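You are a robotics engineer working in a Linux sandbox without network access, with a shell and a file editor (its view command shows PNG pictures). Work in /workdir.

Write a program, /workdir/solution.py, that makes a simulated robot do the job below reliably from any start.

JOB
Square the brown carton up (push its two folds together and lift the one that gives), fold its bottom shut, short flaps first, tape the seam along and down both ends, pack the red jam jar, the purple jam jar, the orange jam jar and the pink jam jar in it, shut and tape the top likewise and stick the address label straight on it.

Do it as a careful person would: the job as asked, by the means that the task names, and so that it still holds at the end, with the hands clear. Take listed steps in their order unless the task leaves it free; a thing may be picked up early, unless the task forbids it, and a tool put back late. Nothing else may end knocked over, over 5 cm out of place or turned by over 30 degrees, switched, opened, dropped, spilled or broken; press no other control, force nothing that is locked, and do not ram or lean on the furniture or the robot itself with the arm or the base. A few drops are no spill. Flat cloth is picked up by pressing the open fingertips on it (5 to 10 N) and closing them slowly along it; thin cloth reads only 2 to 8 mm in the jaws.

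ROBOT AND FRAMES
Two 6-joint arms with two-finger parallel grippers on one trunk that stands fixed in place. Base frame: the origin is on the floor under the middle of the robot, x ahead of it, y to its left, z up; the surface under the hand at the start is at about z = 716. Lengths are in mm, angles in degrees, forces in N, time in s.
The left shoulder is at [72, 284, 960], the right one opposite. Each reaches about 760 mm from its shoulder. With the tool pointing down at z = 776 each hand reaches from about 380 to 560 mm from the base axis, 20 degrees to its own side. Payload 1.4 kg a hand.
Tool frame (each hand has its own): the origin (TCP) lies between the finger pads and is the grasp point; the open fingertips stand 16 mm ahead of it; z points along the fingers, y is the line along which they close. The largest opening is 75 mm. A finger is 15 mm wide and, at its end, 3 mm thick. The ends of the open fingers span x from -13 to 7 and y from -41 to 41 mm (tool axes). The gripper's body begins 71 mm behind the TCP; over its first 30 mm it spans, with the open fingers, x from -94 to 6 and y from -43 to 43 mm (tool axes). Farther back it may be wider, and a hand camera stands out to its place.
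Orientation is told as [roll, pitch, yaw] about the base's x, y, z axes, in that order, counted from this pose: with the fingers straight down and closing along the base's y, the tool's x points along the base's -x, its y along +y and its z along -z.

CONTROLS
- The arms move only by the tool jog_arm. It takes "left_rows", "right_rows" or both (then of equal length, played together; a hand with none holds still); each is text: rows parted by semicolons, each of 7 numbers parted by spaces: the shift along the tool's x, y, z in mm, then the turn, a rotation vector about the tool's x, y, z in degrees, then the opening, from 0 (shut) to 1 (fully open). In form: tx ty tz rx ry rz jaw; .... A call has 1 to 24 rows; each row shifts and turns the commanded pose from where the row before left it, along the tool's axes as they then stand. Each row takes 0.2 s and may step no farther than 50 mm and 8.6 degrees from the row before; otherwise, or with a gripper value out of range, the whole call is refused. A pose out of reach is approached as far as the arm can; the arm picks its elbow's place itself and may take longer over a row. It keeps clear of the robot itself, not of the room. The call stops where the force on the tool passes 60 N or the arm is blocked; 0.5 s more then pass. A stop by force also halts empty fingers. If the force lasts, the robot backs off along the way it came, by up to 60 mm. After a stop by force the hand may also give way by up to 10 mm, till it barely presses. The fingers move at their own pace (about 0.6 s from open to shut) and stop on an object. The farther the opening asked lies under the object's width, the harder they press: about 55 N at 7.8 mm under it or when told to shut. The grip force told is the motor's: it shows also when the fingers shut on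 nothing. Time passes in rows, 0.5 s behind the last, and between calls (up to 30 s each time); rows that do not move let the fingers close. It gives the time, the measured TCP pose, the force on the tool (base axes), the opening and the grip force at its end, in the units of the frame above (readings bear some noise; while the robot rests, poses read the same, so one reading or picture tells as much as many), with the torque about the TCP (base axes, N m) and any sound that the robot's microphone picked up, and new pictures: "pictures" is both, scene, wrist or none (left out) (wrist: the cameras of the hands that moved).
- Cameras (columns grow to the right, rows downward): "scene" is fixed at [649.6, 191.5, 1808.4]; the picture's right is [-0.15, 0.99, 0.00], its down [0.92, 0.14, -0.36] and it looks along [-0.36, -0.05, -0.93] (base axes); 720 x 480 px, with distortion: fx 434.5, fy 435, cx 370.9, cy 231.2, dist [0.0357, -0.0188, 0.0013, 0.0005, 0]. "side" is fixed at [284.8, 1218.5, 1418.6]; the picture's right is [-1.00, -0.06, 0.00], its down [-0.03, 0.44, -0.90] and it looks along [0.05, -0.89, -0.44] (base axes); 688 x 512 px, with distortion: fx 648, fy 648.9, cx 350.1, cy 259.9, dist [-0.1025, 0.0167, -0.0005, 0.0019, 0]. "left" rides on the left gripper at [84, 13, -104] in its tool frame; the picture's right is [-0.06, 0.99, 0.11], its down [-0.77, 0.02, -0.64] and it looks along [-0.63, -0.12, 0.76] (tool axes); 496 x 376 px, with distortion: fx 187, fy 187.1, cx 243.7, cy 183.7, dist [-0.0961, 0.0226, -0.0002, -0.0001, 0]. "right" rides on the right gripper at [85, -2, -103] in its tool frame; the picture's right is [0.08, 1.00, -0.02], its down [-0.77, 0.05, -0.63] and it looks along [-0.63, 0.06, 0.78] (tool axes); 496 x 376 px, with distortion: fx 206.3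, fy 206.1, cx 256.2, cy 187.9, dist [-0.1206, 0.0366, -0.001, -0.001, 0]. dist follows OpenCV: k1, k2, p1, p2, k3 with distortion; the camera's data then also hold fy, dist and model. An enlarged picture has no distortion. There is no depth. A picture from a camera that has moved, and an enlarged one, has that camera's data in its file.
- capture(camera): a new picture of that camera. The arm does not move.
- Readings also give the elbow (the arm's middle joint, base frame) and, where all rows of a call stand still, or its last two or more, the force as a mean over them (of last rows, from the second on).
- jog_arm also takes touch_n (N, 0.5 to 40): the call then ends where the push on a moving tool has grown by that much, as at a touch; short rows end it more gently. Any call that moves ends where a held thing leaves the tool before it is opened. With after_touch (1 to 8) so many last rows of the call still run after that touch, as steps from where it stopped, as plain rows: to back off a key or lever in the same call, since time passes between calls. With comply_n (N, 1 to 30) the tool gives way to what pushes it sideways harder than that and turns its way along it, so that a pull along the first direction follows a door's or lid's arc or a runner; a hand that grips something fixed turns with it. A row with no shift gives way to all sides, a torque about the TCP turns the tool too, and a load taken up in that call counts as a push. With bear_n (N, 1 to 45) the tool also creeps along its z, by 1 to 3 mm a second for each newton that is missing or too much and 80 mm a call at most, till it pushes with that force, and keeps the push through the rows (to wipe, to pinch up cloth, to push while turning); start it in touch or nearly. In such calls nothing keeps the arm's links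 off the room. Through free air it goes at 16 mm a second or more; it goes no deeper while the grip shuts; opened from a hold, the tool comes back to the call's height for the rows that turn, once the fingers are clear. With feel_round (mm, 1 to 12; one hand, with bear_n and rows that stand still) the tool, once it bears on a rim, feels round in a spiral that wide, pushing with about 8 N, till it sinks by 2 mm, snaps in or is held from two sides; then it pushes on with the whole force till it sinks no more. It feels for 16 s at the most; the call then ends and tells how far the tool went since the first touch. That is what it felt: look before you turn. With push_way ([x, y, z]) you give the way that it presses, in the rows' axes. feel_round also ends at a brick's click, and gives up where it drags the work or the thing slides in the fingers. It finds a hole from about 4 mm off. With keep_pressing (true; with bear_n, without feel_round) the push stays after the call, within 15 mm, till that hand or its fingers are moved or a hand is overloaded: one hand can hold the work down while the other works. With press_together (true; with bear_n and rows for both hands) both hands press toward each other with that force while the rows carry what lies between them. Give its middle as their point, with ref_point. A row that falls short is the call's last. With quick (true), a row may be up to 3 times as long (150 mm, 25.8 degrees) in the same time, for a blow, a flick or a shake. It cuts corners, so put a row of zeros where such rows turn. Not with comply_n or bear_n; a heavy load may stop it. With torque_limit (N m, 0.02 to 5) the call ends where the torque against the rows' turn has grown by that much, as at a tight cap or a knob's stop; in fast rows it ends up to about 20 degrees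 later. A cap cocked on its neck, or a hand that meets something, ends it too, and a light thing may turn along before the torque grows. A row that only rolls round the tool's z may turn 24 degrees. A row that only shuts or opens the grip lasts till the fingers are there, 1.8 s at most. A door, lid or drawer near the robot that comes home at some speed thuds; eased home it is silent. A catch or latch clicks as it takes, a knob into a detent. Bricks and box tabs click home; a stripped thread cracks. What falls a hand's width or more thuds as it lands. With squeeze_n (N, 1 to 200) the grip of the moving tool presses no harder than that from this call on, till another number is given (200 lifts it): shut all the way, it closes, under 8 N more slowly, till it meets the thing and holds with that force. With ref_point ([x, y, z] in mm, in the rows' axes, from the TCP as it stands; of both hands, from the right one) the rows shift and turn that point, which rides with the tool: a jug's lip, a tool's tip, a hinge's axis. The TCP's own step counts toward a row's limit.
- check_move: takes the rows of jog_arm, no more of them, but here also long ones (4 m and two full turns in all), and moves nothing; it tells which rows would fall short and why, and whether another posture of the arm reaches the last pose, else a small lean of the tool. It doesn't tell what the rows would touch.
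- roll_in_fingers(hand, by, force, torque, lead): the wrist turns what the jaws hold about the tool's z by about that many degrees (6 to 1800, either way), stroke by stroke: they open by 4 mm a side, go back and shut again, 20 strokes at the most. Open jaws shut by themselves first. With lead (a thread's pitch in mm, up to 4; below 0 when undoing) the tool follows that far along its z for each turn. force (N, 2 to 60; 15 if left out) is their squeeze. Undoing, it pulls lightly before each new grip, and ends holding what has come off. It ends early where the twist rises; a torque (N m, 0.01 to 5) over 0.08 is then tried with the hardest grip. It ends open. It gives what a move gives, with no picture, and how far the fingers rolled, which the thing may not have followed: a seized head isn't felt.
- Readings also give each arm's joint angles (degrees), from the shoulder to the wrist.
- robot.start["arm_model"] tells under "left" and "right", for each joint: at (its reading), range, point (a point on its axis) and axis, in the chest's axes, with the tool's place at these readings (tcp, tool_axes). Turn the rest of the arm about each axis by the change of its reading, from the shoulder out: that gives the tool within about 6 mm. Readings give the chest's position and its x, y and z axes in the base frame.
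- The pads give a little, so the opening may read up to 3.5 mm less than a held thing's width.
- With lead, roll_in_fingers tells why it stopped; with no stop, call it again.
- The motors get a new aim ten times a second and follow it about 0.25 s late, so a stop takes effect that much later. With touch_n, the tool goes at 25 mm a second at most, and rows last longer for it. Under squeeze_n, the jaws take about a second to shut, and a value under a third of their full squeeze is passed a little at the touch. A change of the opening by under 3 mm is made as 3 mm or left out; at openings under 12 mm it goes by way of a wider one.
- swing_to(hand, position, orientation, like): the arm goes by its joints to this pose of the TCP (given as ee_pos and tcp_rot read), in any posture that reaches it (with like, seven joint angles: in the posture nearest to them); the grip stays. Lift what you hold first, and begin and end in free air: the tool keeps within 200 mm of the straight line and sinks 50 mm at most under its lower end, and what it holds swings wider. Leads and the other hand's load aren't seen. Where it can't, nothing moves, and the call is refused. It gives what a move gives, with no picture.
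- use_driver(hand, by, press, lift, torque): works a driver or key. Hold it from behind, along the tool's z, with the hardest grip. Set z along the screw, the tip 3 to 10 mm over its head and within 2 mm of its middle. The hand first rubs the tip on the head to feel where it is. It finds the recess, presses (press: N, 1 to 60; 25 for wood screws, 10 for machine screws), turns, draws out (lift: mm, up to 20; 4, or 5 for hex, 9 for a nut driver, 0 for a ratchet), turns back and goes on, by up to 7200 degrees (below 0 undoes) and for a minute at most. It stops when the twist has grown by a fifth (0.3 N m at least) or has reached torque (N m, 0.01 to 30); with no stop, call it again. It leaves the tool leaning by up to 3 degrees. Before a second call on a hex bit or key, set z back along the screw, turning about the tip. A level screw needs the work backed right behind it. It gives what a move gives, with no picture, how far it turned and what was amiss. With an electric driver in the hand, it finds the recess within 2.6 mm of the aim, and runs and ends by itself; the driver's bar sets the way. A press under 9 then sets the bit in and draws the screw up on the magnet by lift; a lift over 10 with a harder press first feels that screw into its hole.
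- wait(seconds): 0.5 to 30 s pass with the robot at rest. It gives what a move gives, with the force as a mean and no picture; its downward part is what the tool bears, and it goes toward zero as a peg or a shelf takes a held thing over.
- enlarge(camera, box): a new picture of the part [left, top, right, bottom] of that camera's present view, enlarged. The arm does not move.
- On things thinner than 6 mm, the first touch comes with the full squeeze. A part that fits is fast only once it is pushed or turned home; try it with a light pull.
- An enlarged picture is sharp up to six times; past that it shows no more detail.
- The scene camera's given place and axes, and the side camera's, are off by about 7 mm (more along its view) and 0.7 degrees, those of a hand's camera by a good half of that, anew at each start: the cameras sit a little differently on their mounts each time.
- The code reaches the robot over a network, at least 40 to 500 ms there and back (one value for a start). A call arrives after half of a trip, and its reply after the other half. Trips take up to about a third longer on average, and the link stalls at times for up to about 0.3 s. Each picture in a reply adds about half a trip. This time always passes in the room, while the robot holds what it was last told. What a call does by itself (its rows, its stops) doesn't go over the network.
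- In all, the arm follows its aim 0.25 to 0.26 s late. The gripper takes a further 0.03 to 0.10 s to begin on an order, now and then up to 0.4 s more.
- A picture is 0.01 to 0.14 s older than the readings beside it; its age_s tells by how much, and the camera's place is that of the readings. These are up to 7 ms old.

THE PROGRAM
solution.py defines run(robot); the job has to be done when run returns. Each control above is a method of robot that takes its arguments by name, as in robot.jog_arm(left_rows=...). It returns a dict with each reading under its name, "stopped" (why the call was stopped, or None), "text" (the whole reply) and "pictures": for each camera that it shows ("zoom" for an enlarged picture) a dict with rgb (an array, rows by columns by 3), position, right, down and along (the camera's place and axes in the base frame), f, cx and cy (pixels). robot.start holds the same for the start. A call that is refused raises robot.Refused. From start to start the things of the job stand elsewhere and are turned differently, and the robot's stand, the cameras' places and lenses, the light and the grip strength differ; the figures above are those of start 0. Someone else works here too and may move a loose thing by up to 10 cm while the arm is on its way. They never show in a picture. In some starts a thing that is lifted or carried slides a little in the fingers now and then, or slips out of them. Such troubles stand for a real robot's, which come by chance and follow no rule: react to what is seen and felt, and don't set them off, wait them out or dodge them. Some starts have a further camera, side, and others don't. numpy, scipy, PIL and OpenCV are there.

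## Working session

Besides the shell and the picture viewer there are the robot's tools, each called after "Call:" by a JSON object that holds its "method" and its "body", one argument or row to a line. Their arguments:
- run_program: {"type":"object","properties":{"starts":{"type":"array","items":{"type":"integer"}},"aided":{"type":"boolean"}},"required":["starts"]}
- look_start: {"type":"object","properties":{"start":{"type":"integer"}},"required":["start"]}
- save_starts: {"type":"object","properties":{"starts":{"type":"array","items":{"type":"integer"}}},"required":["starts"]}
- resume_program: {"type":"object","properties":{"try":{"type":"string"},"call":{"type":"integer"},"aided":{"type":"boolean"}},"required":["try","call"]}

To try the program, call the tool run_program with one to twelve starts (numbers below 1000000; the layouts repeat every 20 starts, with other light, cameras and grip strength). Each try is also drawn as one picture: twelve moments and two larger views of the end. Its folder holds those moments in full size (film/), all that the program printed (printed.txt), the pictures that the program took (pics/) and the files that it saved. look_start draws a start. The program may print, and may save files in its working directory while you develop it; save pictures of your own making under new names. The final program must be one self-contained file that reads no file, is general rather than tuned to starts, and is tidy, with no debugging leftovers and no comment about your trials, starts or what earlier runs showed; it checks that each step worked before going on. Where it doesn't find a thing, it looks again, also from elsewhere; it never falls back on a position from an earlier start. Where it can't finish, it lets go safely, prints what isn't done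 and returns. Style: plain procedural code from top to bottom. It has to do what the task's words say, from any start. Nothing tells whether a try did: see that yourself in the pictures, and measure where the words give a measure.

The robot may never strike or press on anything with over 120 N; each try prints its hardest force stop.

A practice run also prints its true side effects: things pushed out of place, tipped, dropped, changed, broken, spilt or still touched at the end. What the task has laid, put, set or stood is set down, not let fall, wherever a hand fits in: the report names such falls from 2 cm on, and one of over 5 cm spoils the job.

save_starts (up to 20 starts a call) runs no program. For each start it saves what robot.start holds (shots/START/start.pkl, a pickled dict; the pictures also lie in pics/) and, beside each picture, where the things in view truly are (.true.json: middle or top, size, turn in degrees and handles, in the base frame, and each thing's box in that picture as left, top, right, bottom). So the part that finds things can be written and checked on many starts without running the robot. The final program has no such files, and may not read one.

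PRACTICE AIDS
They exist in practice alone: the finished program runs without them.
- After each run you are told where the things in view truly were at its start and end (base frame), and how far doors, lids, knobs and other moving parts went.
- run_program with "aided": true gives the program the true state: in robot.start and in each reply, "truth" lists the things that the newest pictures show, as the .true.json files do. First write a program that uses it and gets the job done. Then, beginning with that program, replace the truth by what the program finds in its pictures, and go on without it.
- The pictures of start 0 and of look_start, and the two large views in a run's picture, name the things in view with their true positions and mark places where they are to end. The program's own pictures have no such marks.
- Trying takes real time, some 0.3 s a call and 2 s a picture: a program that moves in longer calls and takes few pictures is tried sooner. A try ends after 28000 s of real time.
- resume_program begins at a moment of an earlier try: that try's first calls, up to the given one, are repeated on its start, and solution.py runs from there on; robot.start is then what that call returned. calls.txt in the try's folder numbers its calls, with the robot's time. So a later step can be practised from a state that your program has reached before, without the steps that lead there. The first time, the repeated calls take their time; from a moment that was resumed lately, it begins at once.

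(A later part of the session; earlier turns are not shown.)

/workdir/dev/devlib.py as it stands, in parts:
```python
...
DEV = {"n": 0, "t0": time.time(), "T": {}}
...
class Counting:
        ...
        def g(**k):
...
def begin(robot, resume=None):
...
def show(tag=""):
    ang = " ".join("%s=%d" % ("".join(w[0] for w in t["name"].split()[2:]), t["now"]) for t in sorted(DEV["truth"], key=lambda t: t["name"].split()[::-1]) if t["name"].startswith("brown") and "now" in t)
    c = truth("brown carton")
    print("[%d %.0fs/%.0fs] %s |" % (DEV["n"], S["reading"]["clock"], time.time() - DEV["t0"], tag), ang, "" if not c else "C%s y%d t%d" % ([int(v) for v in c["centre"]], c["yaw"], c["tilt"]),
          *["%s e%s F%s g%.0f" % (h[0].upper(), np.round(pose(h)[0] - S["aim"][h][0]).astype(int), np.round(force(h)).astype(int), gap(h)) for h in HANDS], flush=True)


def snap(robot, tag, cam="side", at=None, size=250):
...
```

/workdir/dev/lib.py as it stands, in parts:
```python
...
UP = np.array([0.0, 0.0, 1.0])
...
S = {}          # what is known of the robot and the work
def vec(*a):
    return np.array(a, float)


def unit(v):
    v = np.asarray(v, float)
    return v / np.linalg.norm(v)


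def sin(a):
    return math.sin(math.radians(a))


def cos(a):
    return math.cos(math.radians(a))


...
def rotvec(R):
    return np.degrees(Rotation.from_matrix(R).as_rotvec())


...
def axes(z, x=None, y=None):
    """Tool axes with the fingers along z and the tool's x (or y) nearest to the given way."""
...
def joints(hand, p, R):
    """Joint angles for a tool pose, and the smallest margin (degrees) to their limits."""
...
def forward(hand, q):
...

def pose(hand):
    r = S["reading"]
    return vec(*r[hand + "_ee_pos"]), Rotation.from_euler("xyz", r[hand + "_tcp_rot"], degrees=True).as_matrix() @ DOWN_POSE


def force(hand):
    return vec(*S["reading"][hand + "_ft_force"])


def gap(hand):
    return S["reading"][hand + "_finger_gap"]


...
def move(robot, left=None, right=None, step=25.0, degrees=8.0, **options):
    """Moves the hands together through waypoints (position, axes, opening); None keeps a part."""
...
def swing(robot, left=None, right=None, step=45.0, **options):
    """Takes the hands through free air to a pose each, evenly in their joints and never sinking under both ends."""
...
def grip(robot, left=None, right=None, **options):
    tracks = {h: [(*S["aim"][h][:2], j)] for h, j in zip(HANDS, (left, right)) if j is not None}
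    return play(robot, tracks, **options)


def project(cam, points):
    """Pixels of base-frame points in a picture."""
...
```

View /workdir/out/a.png

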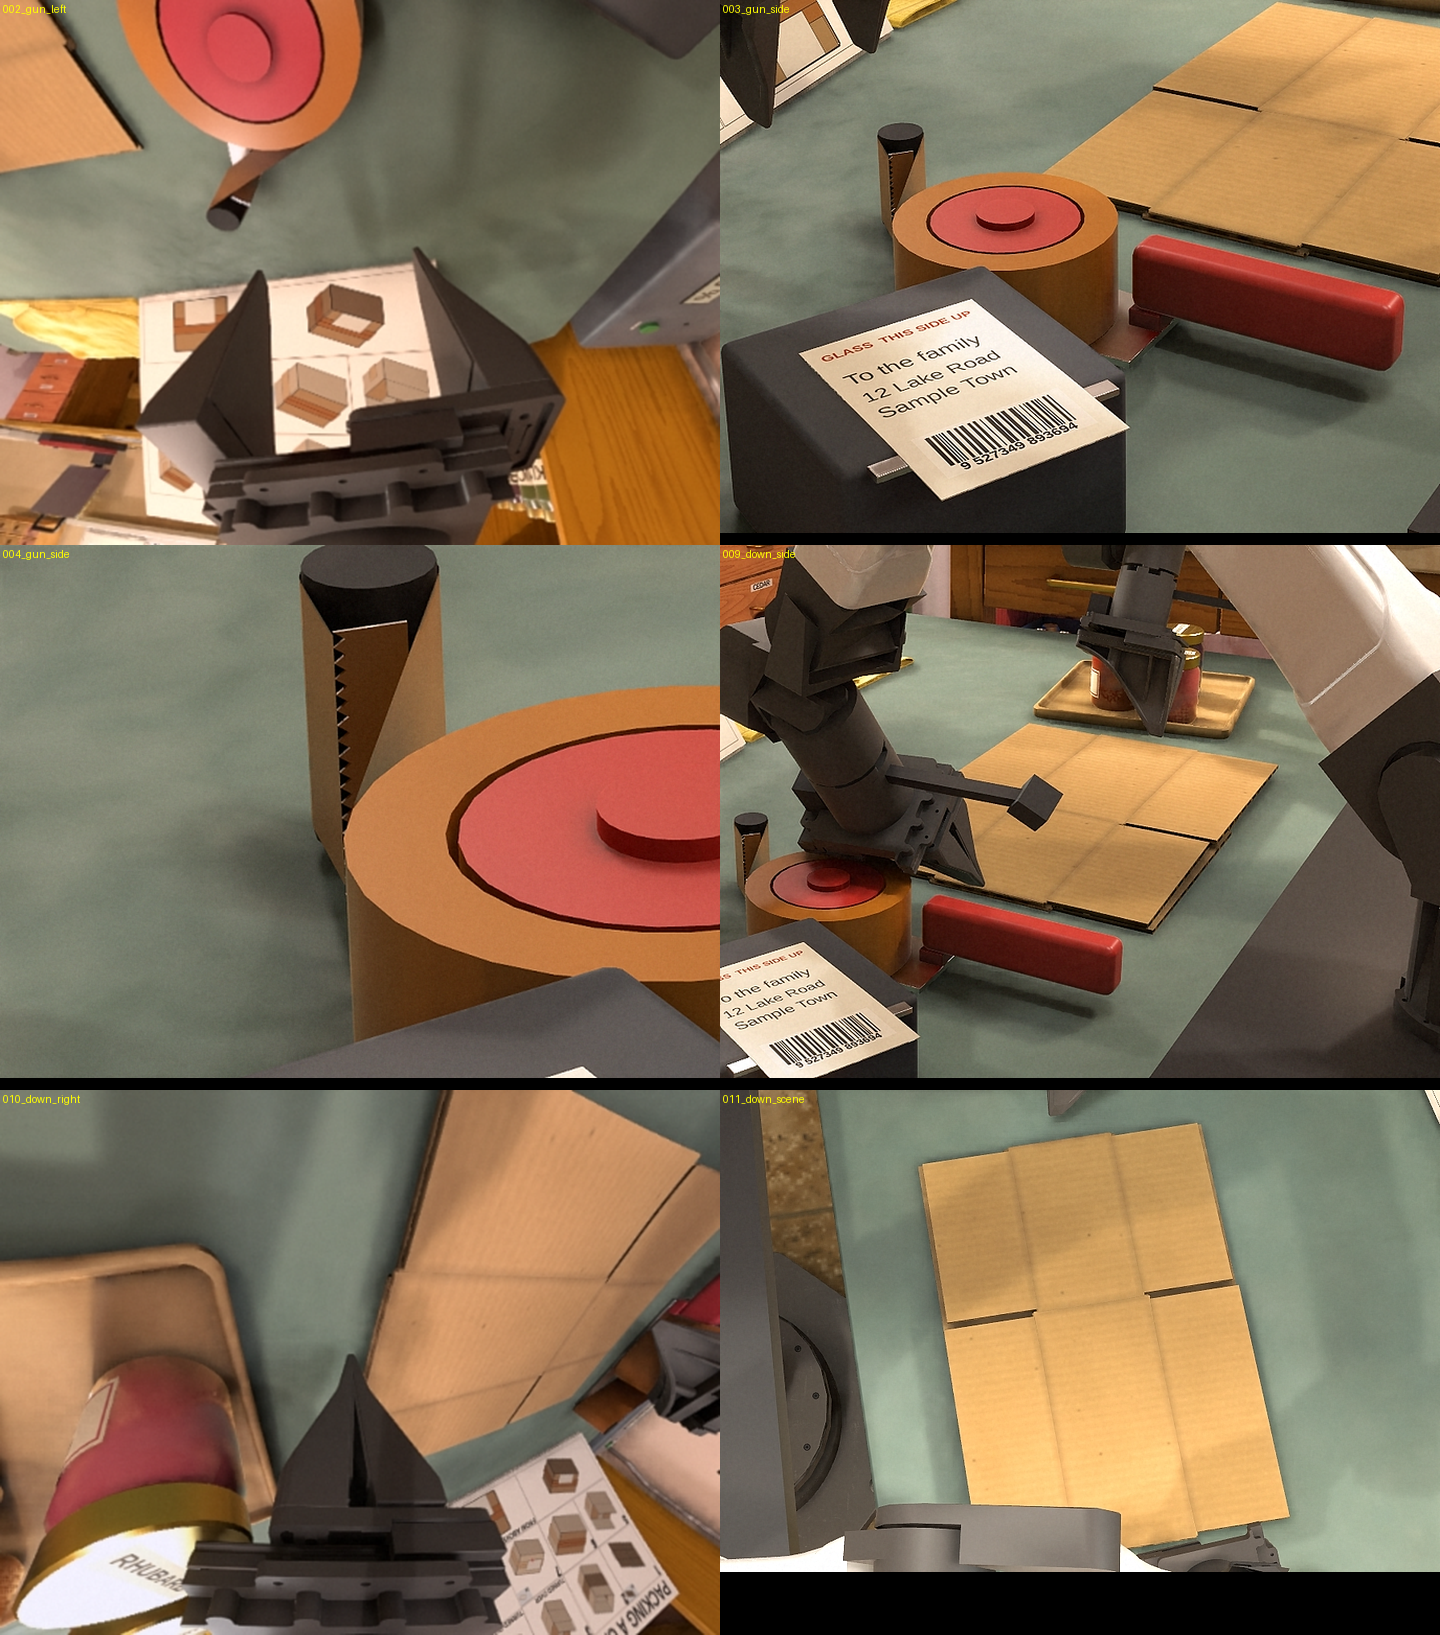

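```bash
cd /workdir; cat > dev/e2.py <<'E'
def run(robot):
    robot=begin(robot)
    cam=S['cams']['side']; print(cam['position'])
    p=vec(400,330,950)
    a=unit(p+UP*70-cam['position'])
    dn=unit(-UP-a*np.dot(-UP,a))
    for tag,R in (('y',axes(dn,y=-a)),('x',axes(dn,x=-a))):
        for jaw in (1.0,0.0):
            if tag=='y' and jaw==0: continue
            swing(robot,left=(p,R,jaw)); grip(robot,left=jaw)
            P,Q=pose('left')
            snap(robot,tag+str(int(jaw)),'side',P+Q@vec(-20,0,-110),200)
            pickle.dump((P,Q),open('my/%03d.pose'%DEV['n'],'wb'))
    zt=724
    c=vec(413,-35,zt); u=vec(cos(-88),sin(-88),0); v=np.cross(UP,u)
    RL=axes(-UP,x=-v)
    RR=axes(-UP*cos(8)-u*sin(8),x=-v)
    def tip(p,R): return p-R@vec(-3,0,16)
    pl=c-u*112; pr=c+u*262
    swing(robot,left=(tip(pl+UP*100,RL),RL,0.0),right=(tip(pr+UP*100,RR),RR,0.0))
    move(robot,left=(tip(pl+UP*20,RL),),right=(tip(pr+UP*20,RR),))
    move(robot,left=(tip(pl-UP*20,RL),),step=4,touch_n=4); print(pose('left')[0]+pose('left')[1]@vec(-3,0,16))
    move(robot,right=(tip(pr-UP*20,RR),),step=4,touch_n=4); print(pose('right')[0]+pose('right')[1]@vec(-3,0,16))
    show('down')
    move(robot,left=(S['aim']['left'][0]+u*15,),right=(S['aim']['right'][0]-u*25+UP*1,),step=5)
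    show('pushed')
    snap(robot,'down','right')
    hinge=c+u*99
    for a0 in range(0,80,20):
        move(robot,right=[(tip(hinge+135*(u*cos(a)+UP*sin(a))-UP*5,RR),) for a in range(a0+5,a0+21,5)],step=8)
        show('arc %d'%(a0+20))
    snap(robot,'up','side',c+u*75,300)
    move(robot,right=(S['aim']['right'][0]+u*110+UP*10,))
    show('released')
    robot.wait(seconds=3); show('later')
    snap(robot,'rel','side',c+u*75,300)
E
./mk dev/e2.py
cat > dev/grid.py <<'E'
import sys,glob,pickle; sys.path.insert(0,'/workdir/dev')
from lib import *
from PIL import Image
r=sys.argv[1]; outs=[]
for f in sorted(glob.glob(r+'/my/*.pose')):
    P,Q=pickle.load(open(f,'rb')); g=glob.glob(f[:-5]+'_*.png')[0]
    cam=pickle.load(open(g[:-4]+'.pkl','rb')); im=np.array(Image.open(g))
    a,z=np.meshgrid(np.arange(-130,110,.5),np.arange(-280,40,.5))
    pts=np.stack([a,0*a,z],-1) if '_y' in g else np.stack([0*a-10,a+10,z],-1)
    uv=project(cam,P+pts.reshape(-1,3)@Q.T).reshape(*a.shape,2).astype(np.float32)
    o=cv2.remap(im,uv[...,0],uv[...,1],cv2.INTER_CUBIC); o=(255*(o/255.)**0.55).astype(np.uint8)
    off=0 if '_y' in g else 10
    for k in range(-120,120,20):
        x=int((k-off+130)*2); o[::4,min(x,479)]=(0,255,0); cv2.putText(o,str(k),(x-10,635),0,.35,(0,0,255))
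    for k in range(-280,40,20):
        y=int((k+280)*2); o[y,::4]=(0,255,0); cv2.putText(o,str(k),(0,y),0,.35,(0,0,255))
    outs.append(o)
Image.fromarray(np.hstack(outs)).save('/workdir/out/a.png')
E
cat > dev/gun0.py <<'E'
import sys,json; sys.path.insert(0,'/workdir/dev')
from lib import *
from PIL import Image
cam={k:(np.array(v) if isinstance(v,list) else v) for k,v in json.load(open('runs/002_start2/pics/005_zoom.json')).items()}
im=np.array(Image.open('runs/002_start2/pics/005_zoom.png').convert('RGB'))
outs=[]
for z in (718+53,718+44,718+2):
    x,y=np.meshgrid(np.arange(-180,190,1/3),np.arange(90,-90,-1/3))
    uv=project(cam,np.stack([x+530,y+320,0*x+z],-1).reshape(-1,3)).reshape(*x.shape,2).astype(np.float32)
    o=cv2.remap(im,uv[...,0],uv[...,1],cv2.INTER_CUBIC)
    for k in range(-180,190,20): o[::4,(k+180)*3]=(255,255,0); cv2.putText(o,str(k),((k+180)*3,12),0,.4,(255,255,255))
    for k in range(-80,90,20): o[(90-k)*3,::4]=(255,255,0); cv2.putText(o,str(k),(0,(90-k)*3),0,.4,(255,255,255))
    outs.append(o)
Image.fromarray(np.vstack(outs[:1])).save('/workdir/out/b.png')
E
python3 dev/gun0.py
```

```text
(no output)
```

Call:
{"method": "run_program", "body": {
  "starts": [17],
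  "aided": true
}}

```text
start 17: the program ran to its end; ended at 32 s after 23 calls; force stops 0; side effects: none; picture: runs/005_start17/film.png
truly, at the start (base frame, mm): brown carton middle [413.0, -35.0, 726.0], turned -88.0 degrees; jam jar middle [502.0, -402.0, 765.0], turned 76.0 degrees; brown carton inside top [371.0, -36.0, 803.0], turned -88.0 degrees; jam jar middle [464.0, -479.0, 765.0], turned 95.0 degrees; jam jar middle [534.0, -497.0, 765.0], turned -80.0 degrees; jam jar middle [436.0, -386.0, 765.0], turned 14.0 degrees; address label middle [367.0, 360.0, 799.0], turned -115.0 degrees; label feeder middle [390.0, 349.0, 762.0], turned -115.0 degrees; hand towel middle [302.0, -889.0, 885.0], its own corners [[166.0, -1126.0, 885.0], [464.0, -1102.0, 885.0], [433.0, -661.0, 885.0], [135.0, -684.0, 885.0]], 100% lying open; soap bar drawer middle [328.0, -824.0, 780.0], slid to 0.0 (shut 0.0, open 270.0); red tape gun middle [424.0, 184.0, 753.0], turned 2.0 degrees; jar tray middle [482.0, -443.0, 730.0], turned -171.0 degrees; brown carton left bottom flap middle [330.0, -13.0, 732.0], turned to 0.0 degrees (shut 90.0, open 0.0)
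truly, at the end (base frame, mm): brown carton middle [412.0, -21.0, 726.0], turned -89.0 degrees; jam jar middle [502.0, -402.0, 765.0], turned 76.0 degrees; brown carton inside top [370.0, -23.0, 803.0], turned -89.0 degrees; jam jar middle [464.0, -479.0, 765.0], turned 95.0 degrees; jam jar middle [534.0, -497.0, 765.0], turned -80.0 degrees; jam jar middle [436.0, -386.0, 765.0], turned 14.0 degrees; address label middle [367.0, 360.0, 799.0], turned -115.0 degrees; brown carton left wall middle [412.0, 4.0, 732.0], turned to 2.0 degrees (shut 90.0, open 0.0); brown carton left top flap middle [494.0, 6.0, 732.0], turned to 0.0 degrees (shut 90.0, open 0.0); brown carton left bottom flap middle [329.0, 2.0, 732.0], turned to 0.0 degrees (shut 90.0, open 0.0); red tape gun middle [424.0, 184.0, 753.0], turned 2.0 degrees; brown carton front top flap middle [499.0, -19.0, 726.0], turned to 0.0 degrees (shut 90.0, open 0.0); brown carton front bottom flap middle [326.0, -24.0, 726.0], turned to 0.0 degrees (shut 90.0, open 0.0); brown carton right wall middle [417.0, -197.0, 729.0], turned to 2.0 degrees (shut 90.0, open 0.0); brown carton back wall middle [416.0, -171.0, 735.0], turned to 178.0 degrees (shut 90.0, open 0.0); brown carton right bottom flap middle [334.0, -199.0, 729.0], turned to -0.0 degrees (shut 90.0, open 0.0)
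truly, parts that move: soap bar drawer slides from 0 (shut) to 270 (open) mm: 0 at the start, 0 to 0 on the way, 0 at the end; brown carton left bottom flap turns from 90 (shut) to 0 (open) degrees: 0 at the start, 0 to 0 on the way, 0 at the end; brown carton left wall turns from 90 (shut) to 0 (open) degrees: 2 at the start, 2 to 2 on the way, 2 at the end; brown carton left top flap turns from 90 (shut) to 0 (open) degrees: 0 at the start, 0 to 0 on the way, 0 at the end; brown carton front bottom flap turns from 90 (shut) to 0 (open) degrees: 0 at the start, 0 to 0 on the way, 0 at the end; brown carton right wall turns from 90 (shut) to 0 (open) degrees: 2 at the start, 2 to 2 on the way, 2 at the end; brown carton back wall turns from 90 (shut) to 0 (open) degrees: 178 at the start, 178 to 178 on the way, 178 at the end; brown carton right bottom flap turns from 90 (shut) to 0 (open) degrees: -0 at the start, -0 to -0 on the way, -0 at the end
[  28.   807.1 1136.2]
   [12] stopped in row 2 (left hand): the force on the tool changed by as much as was asked; the commanded pose now lies on the row's line
[409.2  77.5 743.8]
   [13] stopped in row 8 (right hand): the force on the tool changed by as much as was asked; the commanded pose now lies on the row's lin
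[ 420.6 -298.1  725.5]
[13 16s/19s] down | bbf=0 lbf=0 rbf=0 btf=0 ltf=0 bw=178 lw=2 rw=2 C[413, -35, 726] y-88 t0 L e[0 1 0] F[0 0 0] g0 R e[-2 -1  0] F[0 0 0] g0
[14 18s/21s] pushed | bbf=0 lbf=0 rbf=0 btf=0 ltf=0 bw=178 lw=2 rw=2 C[413, -32, 726] y-88 t0 L e[1 2 2] F[-2  2  0] g0 R e[ -1 -10  -2] F[ 2 -3  3] g0
[16 20s/25s] arc 20 | fbf=0 lbf=0 rbf=0 ftf=0 ltf=0 bw=178 lw=2 rw=2 C[412, -21, 726] y-89 t0 L e[1 2 2] F[-1  2  0] g0 R e[-4 -5 -4] F[ 2  0 -1] g0
[17 22s/27s] arc 40 | fbf=0 lbf=0 rbf=0 ftf=0 ltf=0 bw=178 lw=2 rw=2 C[412, -21, 726] y-89 t0 L e[1 2 2] F[-2  1  0] g0 R e[-2 -3 -5] F[-1  1 -2] g0
[18 25s/29s] arc 60 | fbf=0 lbf=0 rbf=0 ftf=0 ltf=0 bw=178 lw=2 rw=2 C[412, -21, 726] y-89 t0 L e[1 2 2] F[-1  1  1] g0 R e[-2 -2 -4] F[0 0 0] g0
[19 27s/31s] arc 80 | bbf=0 fbf=0 lbf=0 ftf=0 ltf=0 bw=178 lw=2 rw=2 C[412, -21, 726] y-89 t0 L e[1 2 2] F[-1  1  0] g0 R e[ 0 -2  0] F[-1  0  0] g0
[21 29s/33s] released | fbf=0 lbf=0 rbf=0 ftf=0 ltf=0 bw=178 lw=2 rw=2 C[412, -21, 726] y-89 t0 L e[1 2 2] F[-1  0  1] g0 R e[-4 -1 -4] F[-2  0 -1] g0
[22 29s/36s] later | fbf=0 lbf=0 rbf=0 ftf=0 ltf=0 bw=178 lw=2 rw=2 C[412, -21, 726] y-89 t0 L e[1 2 2] F[-1  0  1] g0 R e[-4 -1 -4] F[-2  0 -1] g0
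```

```bash
cd /workdir; python3 dev/grid.py $(ls -d runs/* | tail -1)
```

```text
(no output)
```

View /workdir/out/a.png

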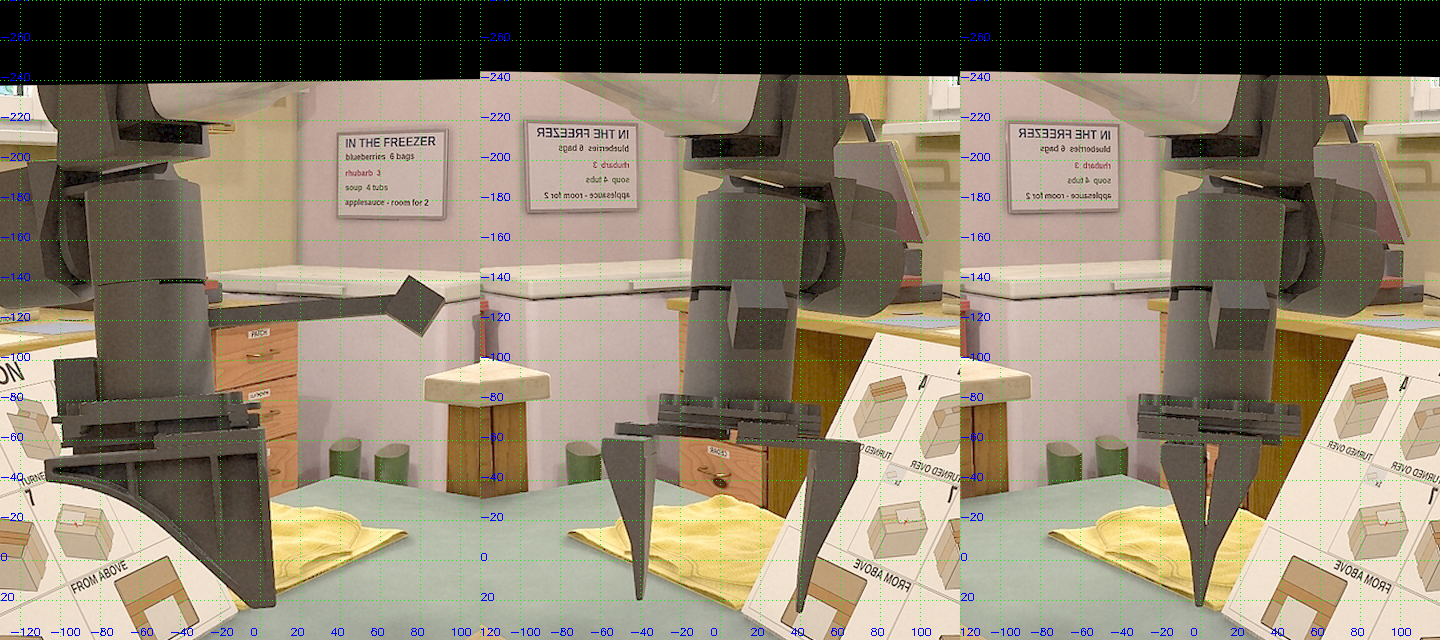

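View /workdir/out/b.png

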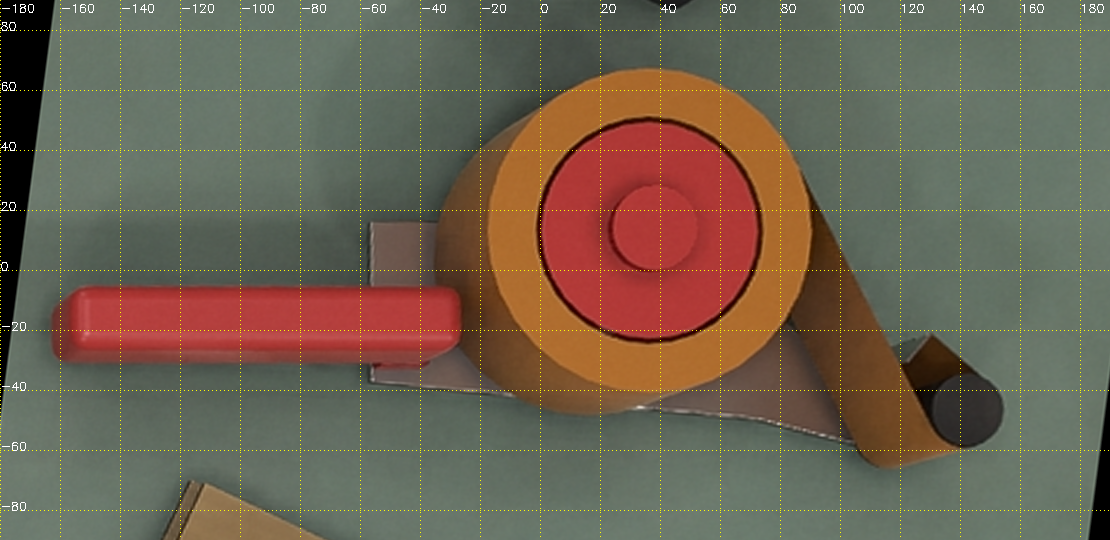

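```bash
cd /workdir; cat > dev/e3.py <<'E'
def run(robot):
    robot=begin(robot)
    zt=724
    c=vec(413,-35,zt); u=vec(cos(-88),sin(-88),0); v=np.cross(UP,u)
    RL=axes(-UP*cos(20)+u*sin(20),x=-v)
    RR=axes(-UP*cos(12)-u*sin(12),x=-v)
    def tip(p,R): return p-R@vec(0,0,16)
    pl=c-u*112; pr=c+u*262
    swing(robot,left=(tip(pl+UP*100,RL),RL,0.0),right=(tip(pr+UP*100,RR),RR,0.0))
    move(robot,left=(tip(pl-UP*8,RL),),right=(tip(pr-UP*8,RR),),step=15)
    show('down')
    move(robot,left=(tip(pl+u*25,RL),),right=(tip(pr-u*30,RR),),step=5)
    show('pushed')
    hinge=c+u*99
    for a0 in range(0,100,20):
        move(robot,right=[(tip(hinge+130*(u*cos(a)+UP*sin(a)),RR),) for a in range(a0+5,a0+21,5)],step=8)
        show('arc %d'%(a0+20))
    snap(robot,'up','side',c+u*75,300)
    move(robot,right=(S['aim']['right'][0]+u*150+UP*10,))
    show('released')
    robot.wait(seconds=3); show('later')
    snap(robot,'rel','side',c+u*75,300)
E
./mk dev/e3.py
```

```text
(no output)
```

Call:
{"method": "run_program", "body": {
  "starts": [17],
  "aided": true
}}

```text
start 17: the program ran to its end; ended at 24 s after 12 calls; force stops 0; side effects: jam carton is still touched; picture: runs/006_start17/film.png
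truly, at the start (base frame, mm): brown carton middle [413.0, -35.0, 726.0], turned -88.0 degrees; jam jar middle [502.0, -402.0, 765.0], turned 76.0 degrees; brown carton inside top [371.0, -36.0, 803.0], turned -88.0 degrees; jam jar middle [464.0, -479.0, 765.0], turned 95.0 degrees; jam jar middle [534.0, -497.0, 765.0], turned -80.0 degrees; jam jar middle [436.0, -386.0, 765.0], turned 14.0 degrees; address label middle [367.0, 360.0, 799.0], turned -115.0 degrees; label feeder middle [390.0, 349.0, 762.0], turned -115.0 degrees; hand towel middle [302.0, -889.0, 885.0], its own corners [[166.0, -1126.0, 885.0], [464.0, -1102.0, 885.0], [433.0, -661.0, 885.0], [135.0, -684.0, 885.0]], 100% lying open; soap bar drawer middle [328.0, -824.0, 780.0], slid to 0.0 (shut 0.0, open 270.0); red tape gun middle [424.0, 184.0, 753.0], turned 2.0 degrees; jar tray middle [482.0, -443.0, 730.0], turned -171.0 degrees; brown carton left bottom flap middle [330.0, -13.0, 732.0], turned to 0.0 degrees (shut 90.0, open 0.0)
truly, at the end (base frame, mm): brown carton middle [409.0, -34.0, 726.0], turned -89.0 degrees; jam jar middle [502.0, -402.0, 765.0], turned 76.0 degrees; brown carton inside top [367.0, -35.0, 803.0], turned -89.0 degrees; jam jar middle [464.0, -479.0, 765.0], turned 95.0 degrees; jam jar middle [534.0, -497.0, 765.0], turned -80.0 degrees; jam jar middle [436.0, -386.0, 765.0], turned 14.0 degrees; address label middle [367.0, 360.0, 799.0], turned -115.0 degrees; brown carton left wall middle [408.0, -9.0, 732.0], turned to 2.0 degrees (shut 90.0, open 0.0); brown carton left top flap middle [491.0, -7.0, 732.0], turned to 0.3 degrees (shut 90.0, open 0.0); brown carton left bottom flap middle [326.0, -11.0, 732.0], turned to 0.3 degrees (shut 90.0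, open 0.0); red tape gun middle [424.0, 184.0, 753.0], turned 2.0 degrees; brown carton front top flap middle [495.0, -32.0, 726.0], turned to 0.1 degrees (shut 90.0, open 0.0); brown carton front bottom flap middle [323.0, -36.0, 726.0], turned to 0.1 degrees (shut 90.0, open 0.0); brown carton back wall middle [413.0, -184.0, 735.0], turned to 178.0 degrees (shut 90.0, open 0.0); brown carton right bottom flap middle [331.0, -211.0, 729.0], turned to -0.0 degrees (shut 90.0, open 0.0); brown carton back top flap middle [499.0, -182.0, 735.0], turned to 0.4 degrees (shut 90.0, open 0.0)
truly, parts that move: soap bar drawer slides from 0 (shut) to 270 (open) mm: 0 at the start, 0 to 0 on the way, 0 at the end; brown carton left bottom flap turns from 90 (shut) to 0 (open) degrees: 0 at the start, 0 to 0.3 on the way, 0.3 at the end; brown carton right wall turns from 90 (shut) to 0 (open) degrees: 2 at the start, 2 to 2 on the way, 2 at the end; brown carton left wall turns from 90 (shut) to 0 (open) degrees: 2 at the start, 2 to 2 on the way, 2 at the end; brown carton back wall turns from 90 (shut) to 0 (open) degrees: 178 at the start, 178 to 178 on the way, 178 at the end; brown carton right bottom flap turns from 90 (shut) to 0 (open) degrees: -0 at the start, -0 to -0 on the way, -0 at the end; brown carton left top flap turns from 90 (shut) to 0 (open) degrees: 0 at the start, 0 to 0.3 on the way, 0.3 at the end; brown carton back top flap turns from 90 (shut) to 0 (open) degrees: 0 at the start, 0 to 0.4 on the way, 0.4 at the end
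[2 5s/4s] down | bbf=0 lbf=0 rbf=0 btf=0 ltf=0 bw=178 lw=2 rw=2 C[413, -35, 726] y-88 t0 L e[3 0 6] F[-4  3  4] g0 R e[2 0 9] F[ 0 -1  8] g0
[3 7s/7s] pushed | lbf=0 rbf=0 btf=0 ftf=0 ltf=0 bw=178 lw=2 rw=2 C[412, -35, 726] y-88 t0 L e[-1  5  1] F[-4  3  2] g0 R e[  3 -16   1] F[ 1 -3  2] g0
[4 9s/11s] arc 20 | lbf=0 rbf=0 btf=0 ftf=0 ltf=0 bw=178 lw=2 rw=2 C[412, -34, 737] y-88 t6 L e[-1  6  1] F[0 3 3] g0 R e[  4 -23  -5] F[-1 -4  0] g0
[5 11s/14s] arc 40 | lbf=0 rbf=0 btf=0 ftf=0 ltf=0 bw=178 lw=2 rw=2 C[411, -26, 749] y-87 t13 L e[-2 11  0] F[0 3 2] g0 R e[  4 -32  -3] F[ 2 -9  1] g0
[6 13s/18s] arc 60 | lbf=0 rbf=0 btf=0 ftf=0 ltf=0 bw=178 lw=2 rw=2 C[412, -24, 758] y-87 t19 L e[-2 11  0] F[-2  2  2] g0 R e[  7 -55   1] F[  0 -11   2] g0
[7 16s/22s] arc 80 | lbf=0 rbf=0 btf=0 ftf=0 ltf=0 bw=178 lw=2 rw=2 C[412, -21, 765] y-87 t23 L e[-2 11  0] F[-1  4  3] g0 R e[  8 -87   7] F[ -1 -18   6] g0
[8 18s/25s] arc 100 | lbf=0 rbf=0 btf=0 ftf=0 ltf=0 bw=178 lw=2 rw=2 C[413, -20, 768] y-86 t25 L e[-2 12  0] F[0 4 4] g0 R e[  13 -123   19] F[  0 -24  10] g0
[10 20s/31s] released | fbf=0 lbf=0 rbf=0 ftf=0 ltf=0 bw=178 lw=2 rw=2 C[409, -32, 726] y-89 t0 L e[-1  8  0] F[0 1 1] g0 R e[-2 -3 -3] F[-1  0  0] g0
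[11 20s/37s] later | fbf=0 lbf=0 rbf=0 ftf=0 ltf=0 bw=178 lw=2 rw=2 C[409, -34, 726] y-89 t0 L e[-1  8  0] F[0 1 1] g0 R e[-2 -3 -3] F[-1  0  0] g0
```

```bash
cd /workdir; ./v 2 600
```

```text
(no output)
```

View /workdir/out/a.png

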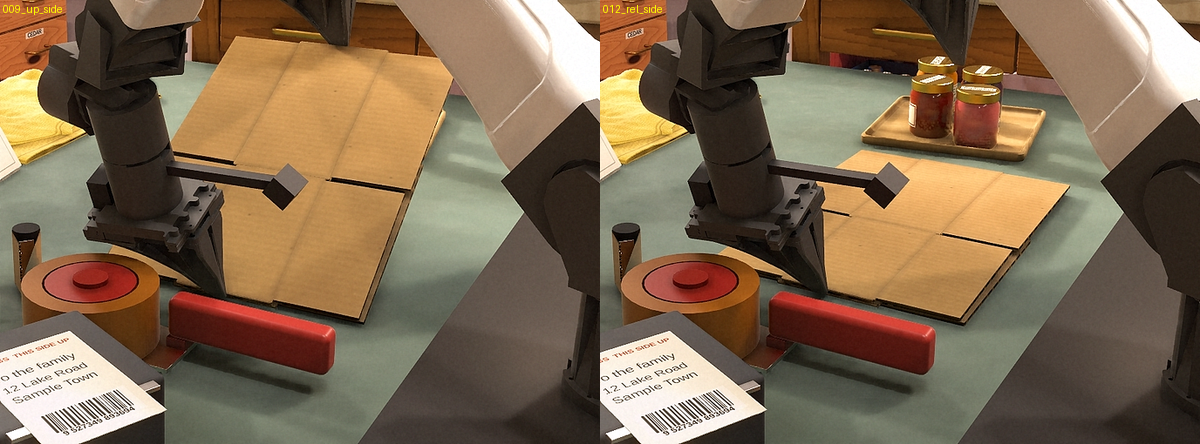

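```bash
cd /workdir; cat > dev/stiff.py <<'E'
import sys,glob,pickle; sys.path.insert(0,'/workdir/dev')
import lib
from lib import *
np.set_printoptions(precision=2,suppress=True,linewidth=200)
def jac(h,q):
    p,R=forward(h,q); J=np.zeros((6,6))
    for i in range(6):
        d=q.copy(); d[i]+=0.01; p2,R2=forward(h,d)
        J[:3,i]=(p2-p)/1000/np.radians(.01); J[3:,i]=rotvec(R2@R.T)/.01
    return J
r=sys.argv[1]
for n in range(int(sys.argv[2]),int(sys.argv[3])):
    S.update(pickle.load(open(f'{r}/state/{n}.pkl','rb')))
    for h in sys.argv[4:]:
        q=joints(h,*pose(h))[0]; qc=joints(h,*S['aim'][h][:2])[0]
        tau=jac(h,q).T@np.r_[force(h),S['reading'][h+'_wrist_torque']]
        print(n,h[0],'dq',q-qc,'tau',tau,'k',np.round(tau/np.radians(q-qc)), S['reading'][h+'_wrist_torque'])
E
python3 dev/stiff.py runs/006_start17 1 9 right; python3 dev/stiff.py runs/006_start17 6 9 left
```

```text
1 r dq [ 0.28  0.17 -0.43  0.28  0.2   0.3 ] tau [ 0.5   0.42  1.41  1.09 -0.15  0.01] k [ 101.  139. -186.  225.  -42.    2.] [0.0, 0.03, 0.06]
2 r dq [ 0.11 -1.2  -0.37  1.32  0.17  0.12] tau [-0.27 -2.89 -1.4   0.24 -0.08 -0.03] k [-137.  138.  217.   10.  -27.  -16.] [-0.01, -0.04, 0.06]
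3 r dq [-1.18 -0.27 -0.42  0.4   2.89 -0.87] tau [-1.25 -0.82 -0.73 -0.22  0.51 -0.14] k [ 61. 176. 100. -32.  10.   9.] [0.01, -0.01, 0.0]
4 r dq [-1.53  0.59 -0.42 -0.51  4.29 -1.03] tau [-1.47  0.14  0.38  0.24  0.66 -0.15] k [ 55.  13. -53. -27.   9.   8.] [0.0, -0.04, -0.03]
5 r dq [-2.07 -0.23  0.18 -0.46  6.2  -1.42] tau [-3.25 -0.46 -0.68 -0.38  1.43 -0.37] k [  90.  116. -217.   47.   13.   15.] [0.01, -0.05, -0.02]
6 r dq [-3.52 -0.53 -0.46  1.31 10.69 -3.27] tau [-4.12 -0.62 -0.13  0.27  1.91 -0.52] k [67. 67. 16. 12. 10.  9.] [-0.05, -0.03, 0.02]
7 r dq [-5.18 -1.36 -0.53  3.9  16.84 -5.33] tau [-6.62 -1.87  0.02  1.27  3.15 -0.91] k [73. 79. -2. 19. 11. 10.] [-0.09, -0.06, 0.08]
8 r dq [-6.9  -2.38 -0.89  7.76 24.09 -7.5 ] tau [-8.84 -2.94 -0.18  1.88  4.34 -1.24] k [73. 71. 12. 14. 10.  9.] [-0.2, -0.04, 0.11]
6 l dq [ 0.49 -0.62  0.61  1.37 -2.02  0.64] tau [ 0.43 -0.42  0.47  0.52 -0.11  0.17] k [50. 39. 44. 22.  3. 15.] [0.01, -0.08, -0.07]
7 l dq [ 0.49 -0.6   0.58  1.38 -2.03  0.95] tau [ 1.07 -0.68  0.36  0.55 -0.34  0.3 ] k [124.  65.  35.  23.  10.  18.] [0.03, -0.08, -0.15]
8 l dq [ 0.52 -0.57  0.55  1.44 -1.99  1.18] tau [ 1.28 -1.23 -0.09  0.35 -0.28  0.31] k [142. 124. -10.  14.   8.  15.] [-0.08, -0.14, -0.15]
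```

```bash
cd /workdir; python3 - <<'E'
s=open('dev/lib.py').read()
s=s.replace('''S = {} ''','''SPRINGS = np.array([80, 80, 80, 10, 10, 10], float)     # N m per radian of the soft joints
S = {} ''')
s=s.replace('''def pose(hand):''','''def jacobian(hand, q, at):
    """Metres per radian that a point of the tool moves with each joint."""
    p, R = forward(hand, q)
    near = [forward(hand, q + 0.01 * e) for e in np.eye(6)]
    return np.array([p2 + R2 @ at - p - R @ at for p2, R2 in near]).T / 1000 / math.radians(0.01)


def pushing(hand, p, R, push, at=(0.0, 0.0, 16.0)):
    """The pose to ask for so that the soft arm stands at (p, R) while a point of the tool pushes with a force."""
    q = joints(hand, p, R)[0]
    return forward(hand, q + np.degrees(jacobian(hand, q, vec(*at)).T @ push / SPRINGS))


def felt(hand, at=(0.0, 0.0, 16.0)):
    """The force with which a point of the tool pushes, from how far the joints give."""
    q = joints(hand, *pose(hand))[0]
    give = np.radians(joints(hand, *S["aim"][hand][:2])[0] - q)
    return np.linalg.lstsq(jacobian(hand, q, vec(*at)).T / SPRINGS[:, None], give, rcond=None)[0]


def pose(hand):''')
open('dev/lib.py','w').write(s)
s=open('dev/devlib.py').read()
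s=s.replace('''"%s e%s F%s g%.0f" % (h[0].upper(), np.round(pose(h)[0] - S["aim"][h][0]).astype(int), np.round(force(h)).astype(int), gap(h))''','''"%s%s F%s g%.0f" % (h[0].upper(), fm(pose(h)[0] + 16 * pose(h)[1][:, 2]), fm(felt(h)), gap(h))''')
s+='''
def fm(v, d=0):
    return "(" + ",".join("%.*f" % (d, x + 0.0) for x in v) + ")"

'''
open('dev/devlib.py','w').write(s)
E
cat > dev/e3.py <<'E'
def run(robot):
    robot=begin(robot)
    zt=724
    c=vec(413,-35,zt); u=vec(cos(-88),sin(-88),0); v=np.cross(UP,u)
    RL=axes(-UP*cos(15)+u*sin(15),x=-v)
    RR=axes(-UP*cos(12)-u*sin(12),x=-v)
    def tip(p,R): return p-R@vec(0,0,16)
    pl=c-u*112; pr=c+u*262
    swing(robot,left=(tip(pl+UP*100,RL),RL,0.0),right=(tip(pr+UP*100,RR),RR,0.0))
    move(robot,left=(tip(pl-UP*4,RL),),right=(tip(pr-UP*4,RR),),step=15)
    pl=c-u*102; pr=c+u*252
    for F,z in ((5,0),(10,0),(20,0),(20,8),(30,8),(40,8),(40,20),(20,20)):
        move(robot,left=pushing('left',tip(pl,RL),RL,u*F),right=pushing('right',tip(pr+UP*z,RR),RR,-u*F),step=8)
        show('push %d %d'%(F,z))
    snap(robot,'up','side',c+u*75,300)
    snap(robot,'up','right')
    snap(robot,'up','left')
    move(robot,right=(tip(pr+UP*40+u*10,RR),RR),left=(tip(pl,RL),RL))
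    show('released')
    snap(robot,'rel','side',c+u*75,300)
E
./mk dev/e3.py
```

```text
(no output)
```

Call:
{"method": "run_program", "body": {
  "starts": [17],
  "aided": true
}}

```text
start 17: the program ran to its end; ended at 26 s after 16 calls; force stops 0; side effects: none; picture: runs/007_start17/film.png
truly, at the start (base frame, mm): brown carton middle [413.0, -35.0, 726.0], turned -88.0 degrees; jam jar middle [502.0, -402.0, 765.0], turned 76.0 degrees; brown carton inside top [371.0, -36.0, 803.0], turned -88.0 degrees; jam jar middle [464.0, -479.0, 765.0], turned 95.0 degrees; jam jar middle [534.0, -497.0, 765.0], turned -80.0 degrees; jam jar middle [436.0, -386.0, 765.0], turned 14.0 degrees; address label middle [367.0, 360.0, 799.0], turned -115.0 degrees; label feeder middle [390.0, 349.0, 762.0], turned -115.0 degrees; hand towel middle [302.0, -889.0, 885.0], its own corners [[166.0, -1126.0, 885.0], [464.0, -1102.0, 885.0], [433.0, -661.0, 885.0], [135.0, -684.0, 885.0]], 100% lying open; soap bar drawer middle [328.0, -824.0, 780.0], slid to 0.0 (shut 0.0, open 270.0); red tape gun middle [424.0, 184.0, 753.0], turned 2.0 degrees; jar tray middle [482.0, -443.0, 730.0], turned -171.0 degrees; brown carton left bottom flap middle [330.0, -13.0, 732.0], turned to 0.0 degrees (shut 90.0, open 0.0)
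truly, at the end (base frame, mm): brown carton middle [392.0, -19.0, 726.0], turned -88.0 degrees; jam jar middle [502.0, -402.0, 765.0], turned 76.0 degrees; brown carton inside top [350.0, -20.0, 803.0], turned -88.0 degrees; jam jar middle [464.0, -479.0, 765.0], turned 95.0 degrees; jam jar middle [534.0, -497.0, 765.0], turned -80.0 degrees; jam jar middle [436.0, -386.0, 765.0], turned 14.0 degrees; address label middle [367.0, 360.0, 799.0], turned -115.0 degrees; brown carton left wall middle [391.0, 6.0, 732.0], turned to 2.0 degrees (shut 90.0, open 0.0); red tape gun middle [424.0, 184.0, 753.0], turned 2.0 degrees; brown carton left bottom flap middle [309.0, 3.0, 732.0], turned to 0.0 degrees (shut 90.0, open 0.0); brown carton front bottom flap middle [305.0, -22.0, 726.0], turned to 0.3 degrees (shut 90.0, open 0.0); brown carton back wall middle [396.0, -169.0, 735.0], turned to 178.0 degrees (shut 90.0, open 0.0); brown carton left top flap middle [473.0, 8.0, 732.0], turned to 0.1 degrees (shut 90.0, open 0.0); brown carton right bottom flap middle [315.0, -197.0, 729.0], turned to 0.3 degrees (shut 90.0, open 0.0); brown carton back top flap middle [483.0, -166.0, 735.0], turned to 0.1 degrees (shut 90.0, open 0.0); brown carton front top flap middle [478.0, -17.0, 726.0], turned to 0.2 degrees (shut 90.0, open 0.0)
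truly, parts that move: soap bar drawer slides from 0 (shut) to 270 (open) mm: 0 at the start, 0 to 0 on the way, 0 at the end; brown carton left bottom flap turns from 90 (shut) to 0 (open) degrees: 0 at the start, 0 to 0 on the way, 0 at the end; brown carton right wall turns from 90 (shut) to 0 (open) degrees: 2 at the start, 2 to 2 on the way, 2 at the end; brown carton left wall turns from 90 (shut) to 0 (open) degrees: 2 at the start, 2 to 2 on the way, 2 at the end; brown carton back wall turns from 90 (shut) to 0 (open) degrees: 178 at the start, 178 to 178 on the way, 178 at the end; brown carton right bottom flap turns from 90 (shut) to 0 (open) degrees: -0 at the start, -0 to 0.3 on the way, 0.3 at the end; brown carton left top flap turns from 90 (shut) to 0 (open) degrees: 0 at the start, 0 to 0.1 on the way, 0.1 at the end; brown carton back top flap turns from 90 (shut) to 0 (open) degrees: 0 at the start, 0 to 0.1 on the way, 0.1 at the end
[3 6s/7s] push 5 0 | lbf=0 rbf=0 btf=0 ftf=0 ltf=0 bw=178 lw=2 rw=2 C[412, -35, 726] y-88 t0 L(413,57,728) F(0,-3,-0) g0 R(421,-282,726) F(-0,4,-1) g0
[4 8s/10s] push 10 0 | lbf=0 rbf=0 btf=0 ftf=0 ltf=0 bw=178 lw=2 rw=2 C[411, -33, 726] y-88 t0 L(411,57,727) F(0,-8,0) g0 R(422,-280,726) F(-0,8,-1) g0
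[5 10s/14s] push 20 0 | lbf=0 rbf=0 btf=0 ftf=0 ltf=0 bw=178 lw=2 rw=2 C[412, -34, 726] y-87 t0 L(412,53,729) F(0,-18,0) g0 R(423,-277,727) F(-1,18,-1) g0
[6 11s/16s] push 20 8 | lbf=0 rbf=0 btf=0 ftf=0 ltf=0 bw=178 lw=2 rw=2 C[412, -34, 727] y-87 t1 L(412,53,729) F(0,-18,0) g0 R(423,-277,731) F(-1,17,1) g0
[7 13s/19s] push 30 8 | lbf=0 rbf=0 btf=0 ftf=0 ltf=0 bw=178 lw=2 rw=2 C[413, -34, 728] y-87 t1 L(413,49,730) F(0,-27,1) g0 R(423,-275,735) F(-1,28,-1) g0
   [8] stops so far: 1
   [8] stopped in row 4 (right hand): the arm was blocked (hand on something outside); the commanded pose is now the measured one
[8 14s/22s] push 40 8 | bbf=0 lbf=0 rbf=0 btf=0 ltf=0 bw=178 lw=2 rw=2 C[411, -34, 726] y-87 t0 L(399,68,724) F(-4,-41,-27) g0 R(425,-290,729) F(-14,24,-6) g0
   [9] stops so far: 1
   [10] left hand out of reach, approached as far as the arm can: row 9 (row 9: the arm would meet the other arm; short by 4.0 mm and 0.0 
   [10] stops so far: 1
[10 20s/32s] push 40 20 | fbf=0 lbf=0 rbf=0 ftf=0 ltf=0 bw=178 lw=2 rw=2 C[403, -24, 726] y-107 t0 L(431,53,730) F(-0,-57,-17) g0 R(327,-262,734) F(-8,53,12) g0
   [11] stops so far: 1
[11 24s/39s] push 20 20 | bbf=0 fbf=0 lbf=0 rbf=0 ltf=0 bw=178 lw=2 rw=2 C[399, -16, 736] y-96 t3 L(409,71,739) F(-2,-38,-20) g0 R(371,-265,749) F(-11,32,-2) g0
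   [15] stops so far: 1
[15 26s/45s] released | fbf=0 lbf=0 rbf=0 btf=0 ftf=0 ltf=0 bw=178 lw=2 C[392, -19, 726] y-88 t0 L(359,106,769) F(-2,-19,-31) g0 R(413,-299,804) F(-8,13,-30) g0
```

```bash
cd /workdir; ./v 2 500
```

```text
(no output)
```

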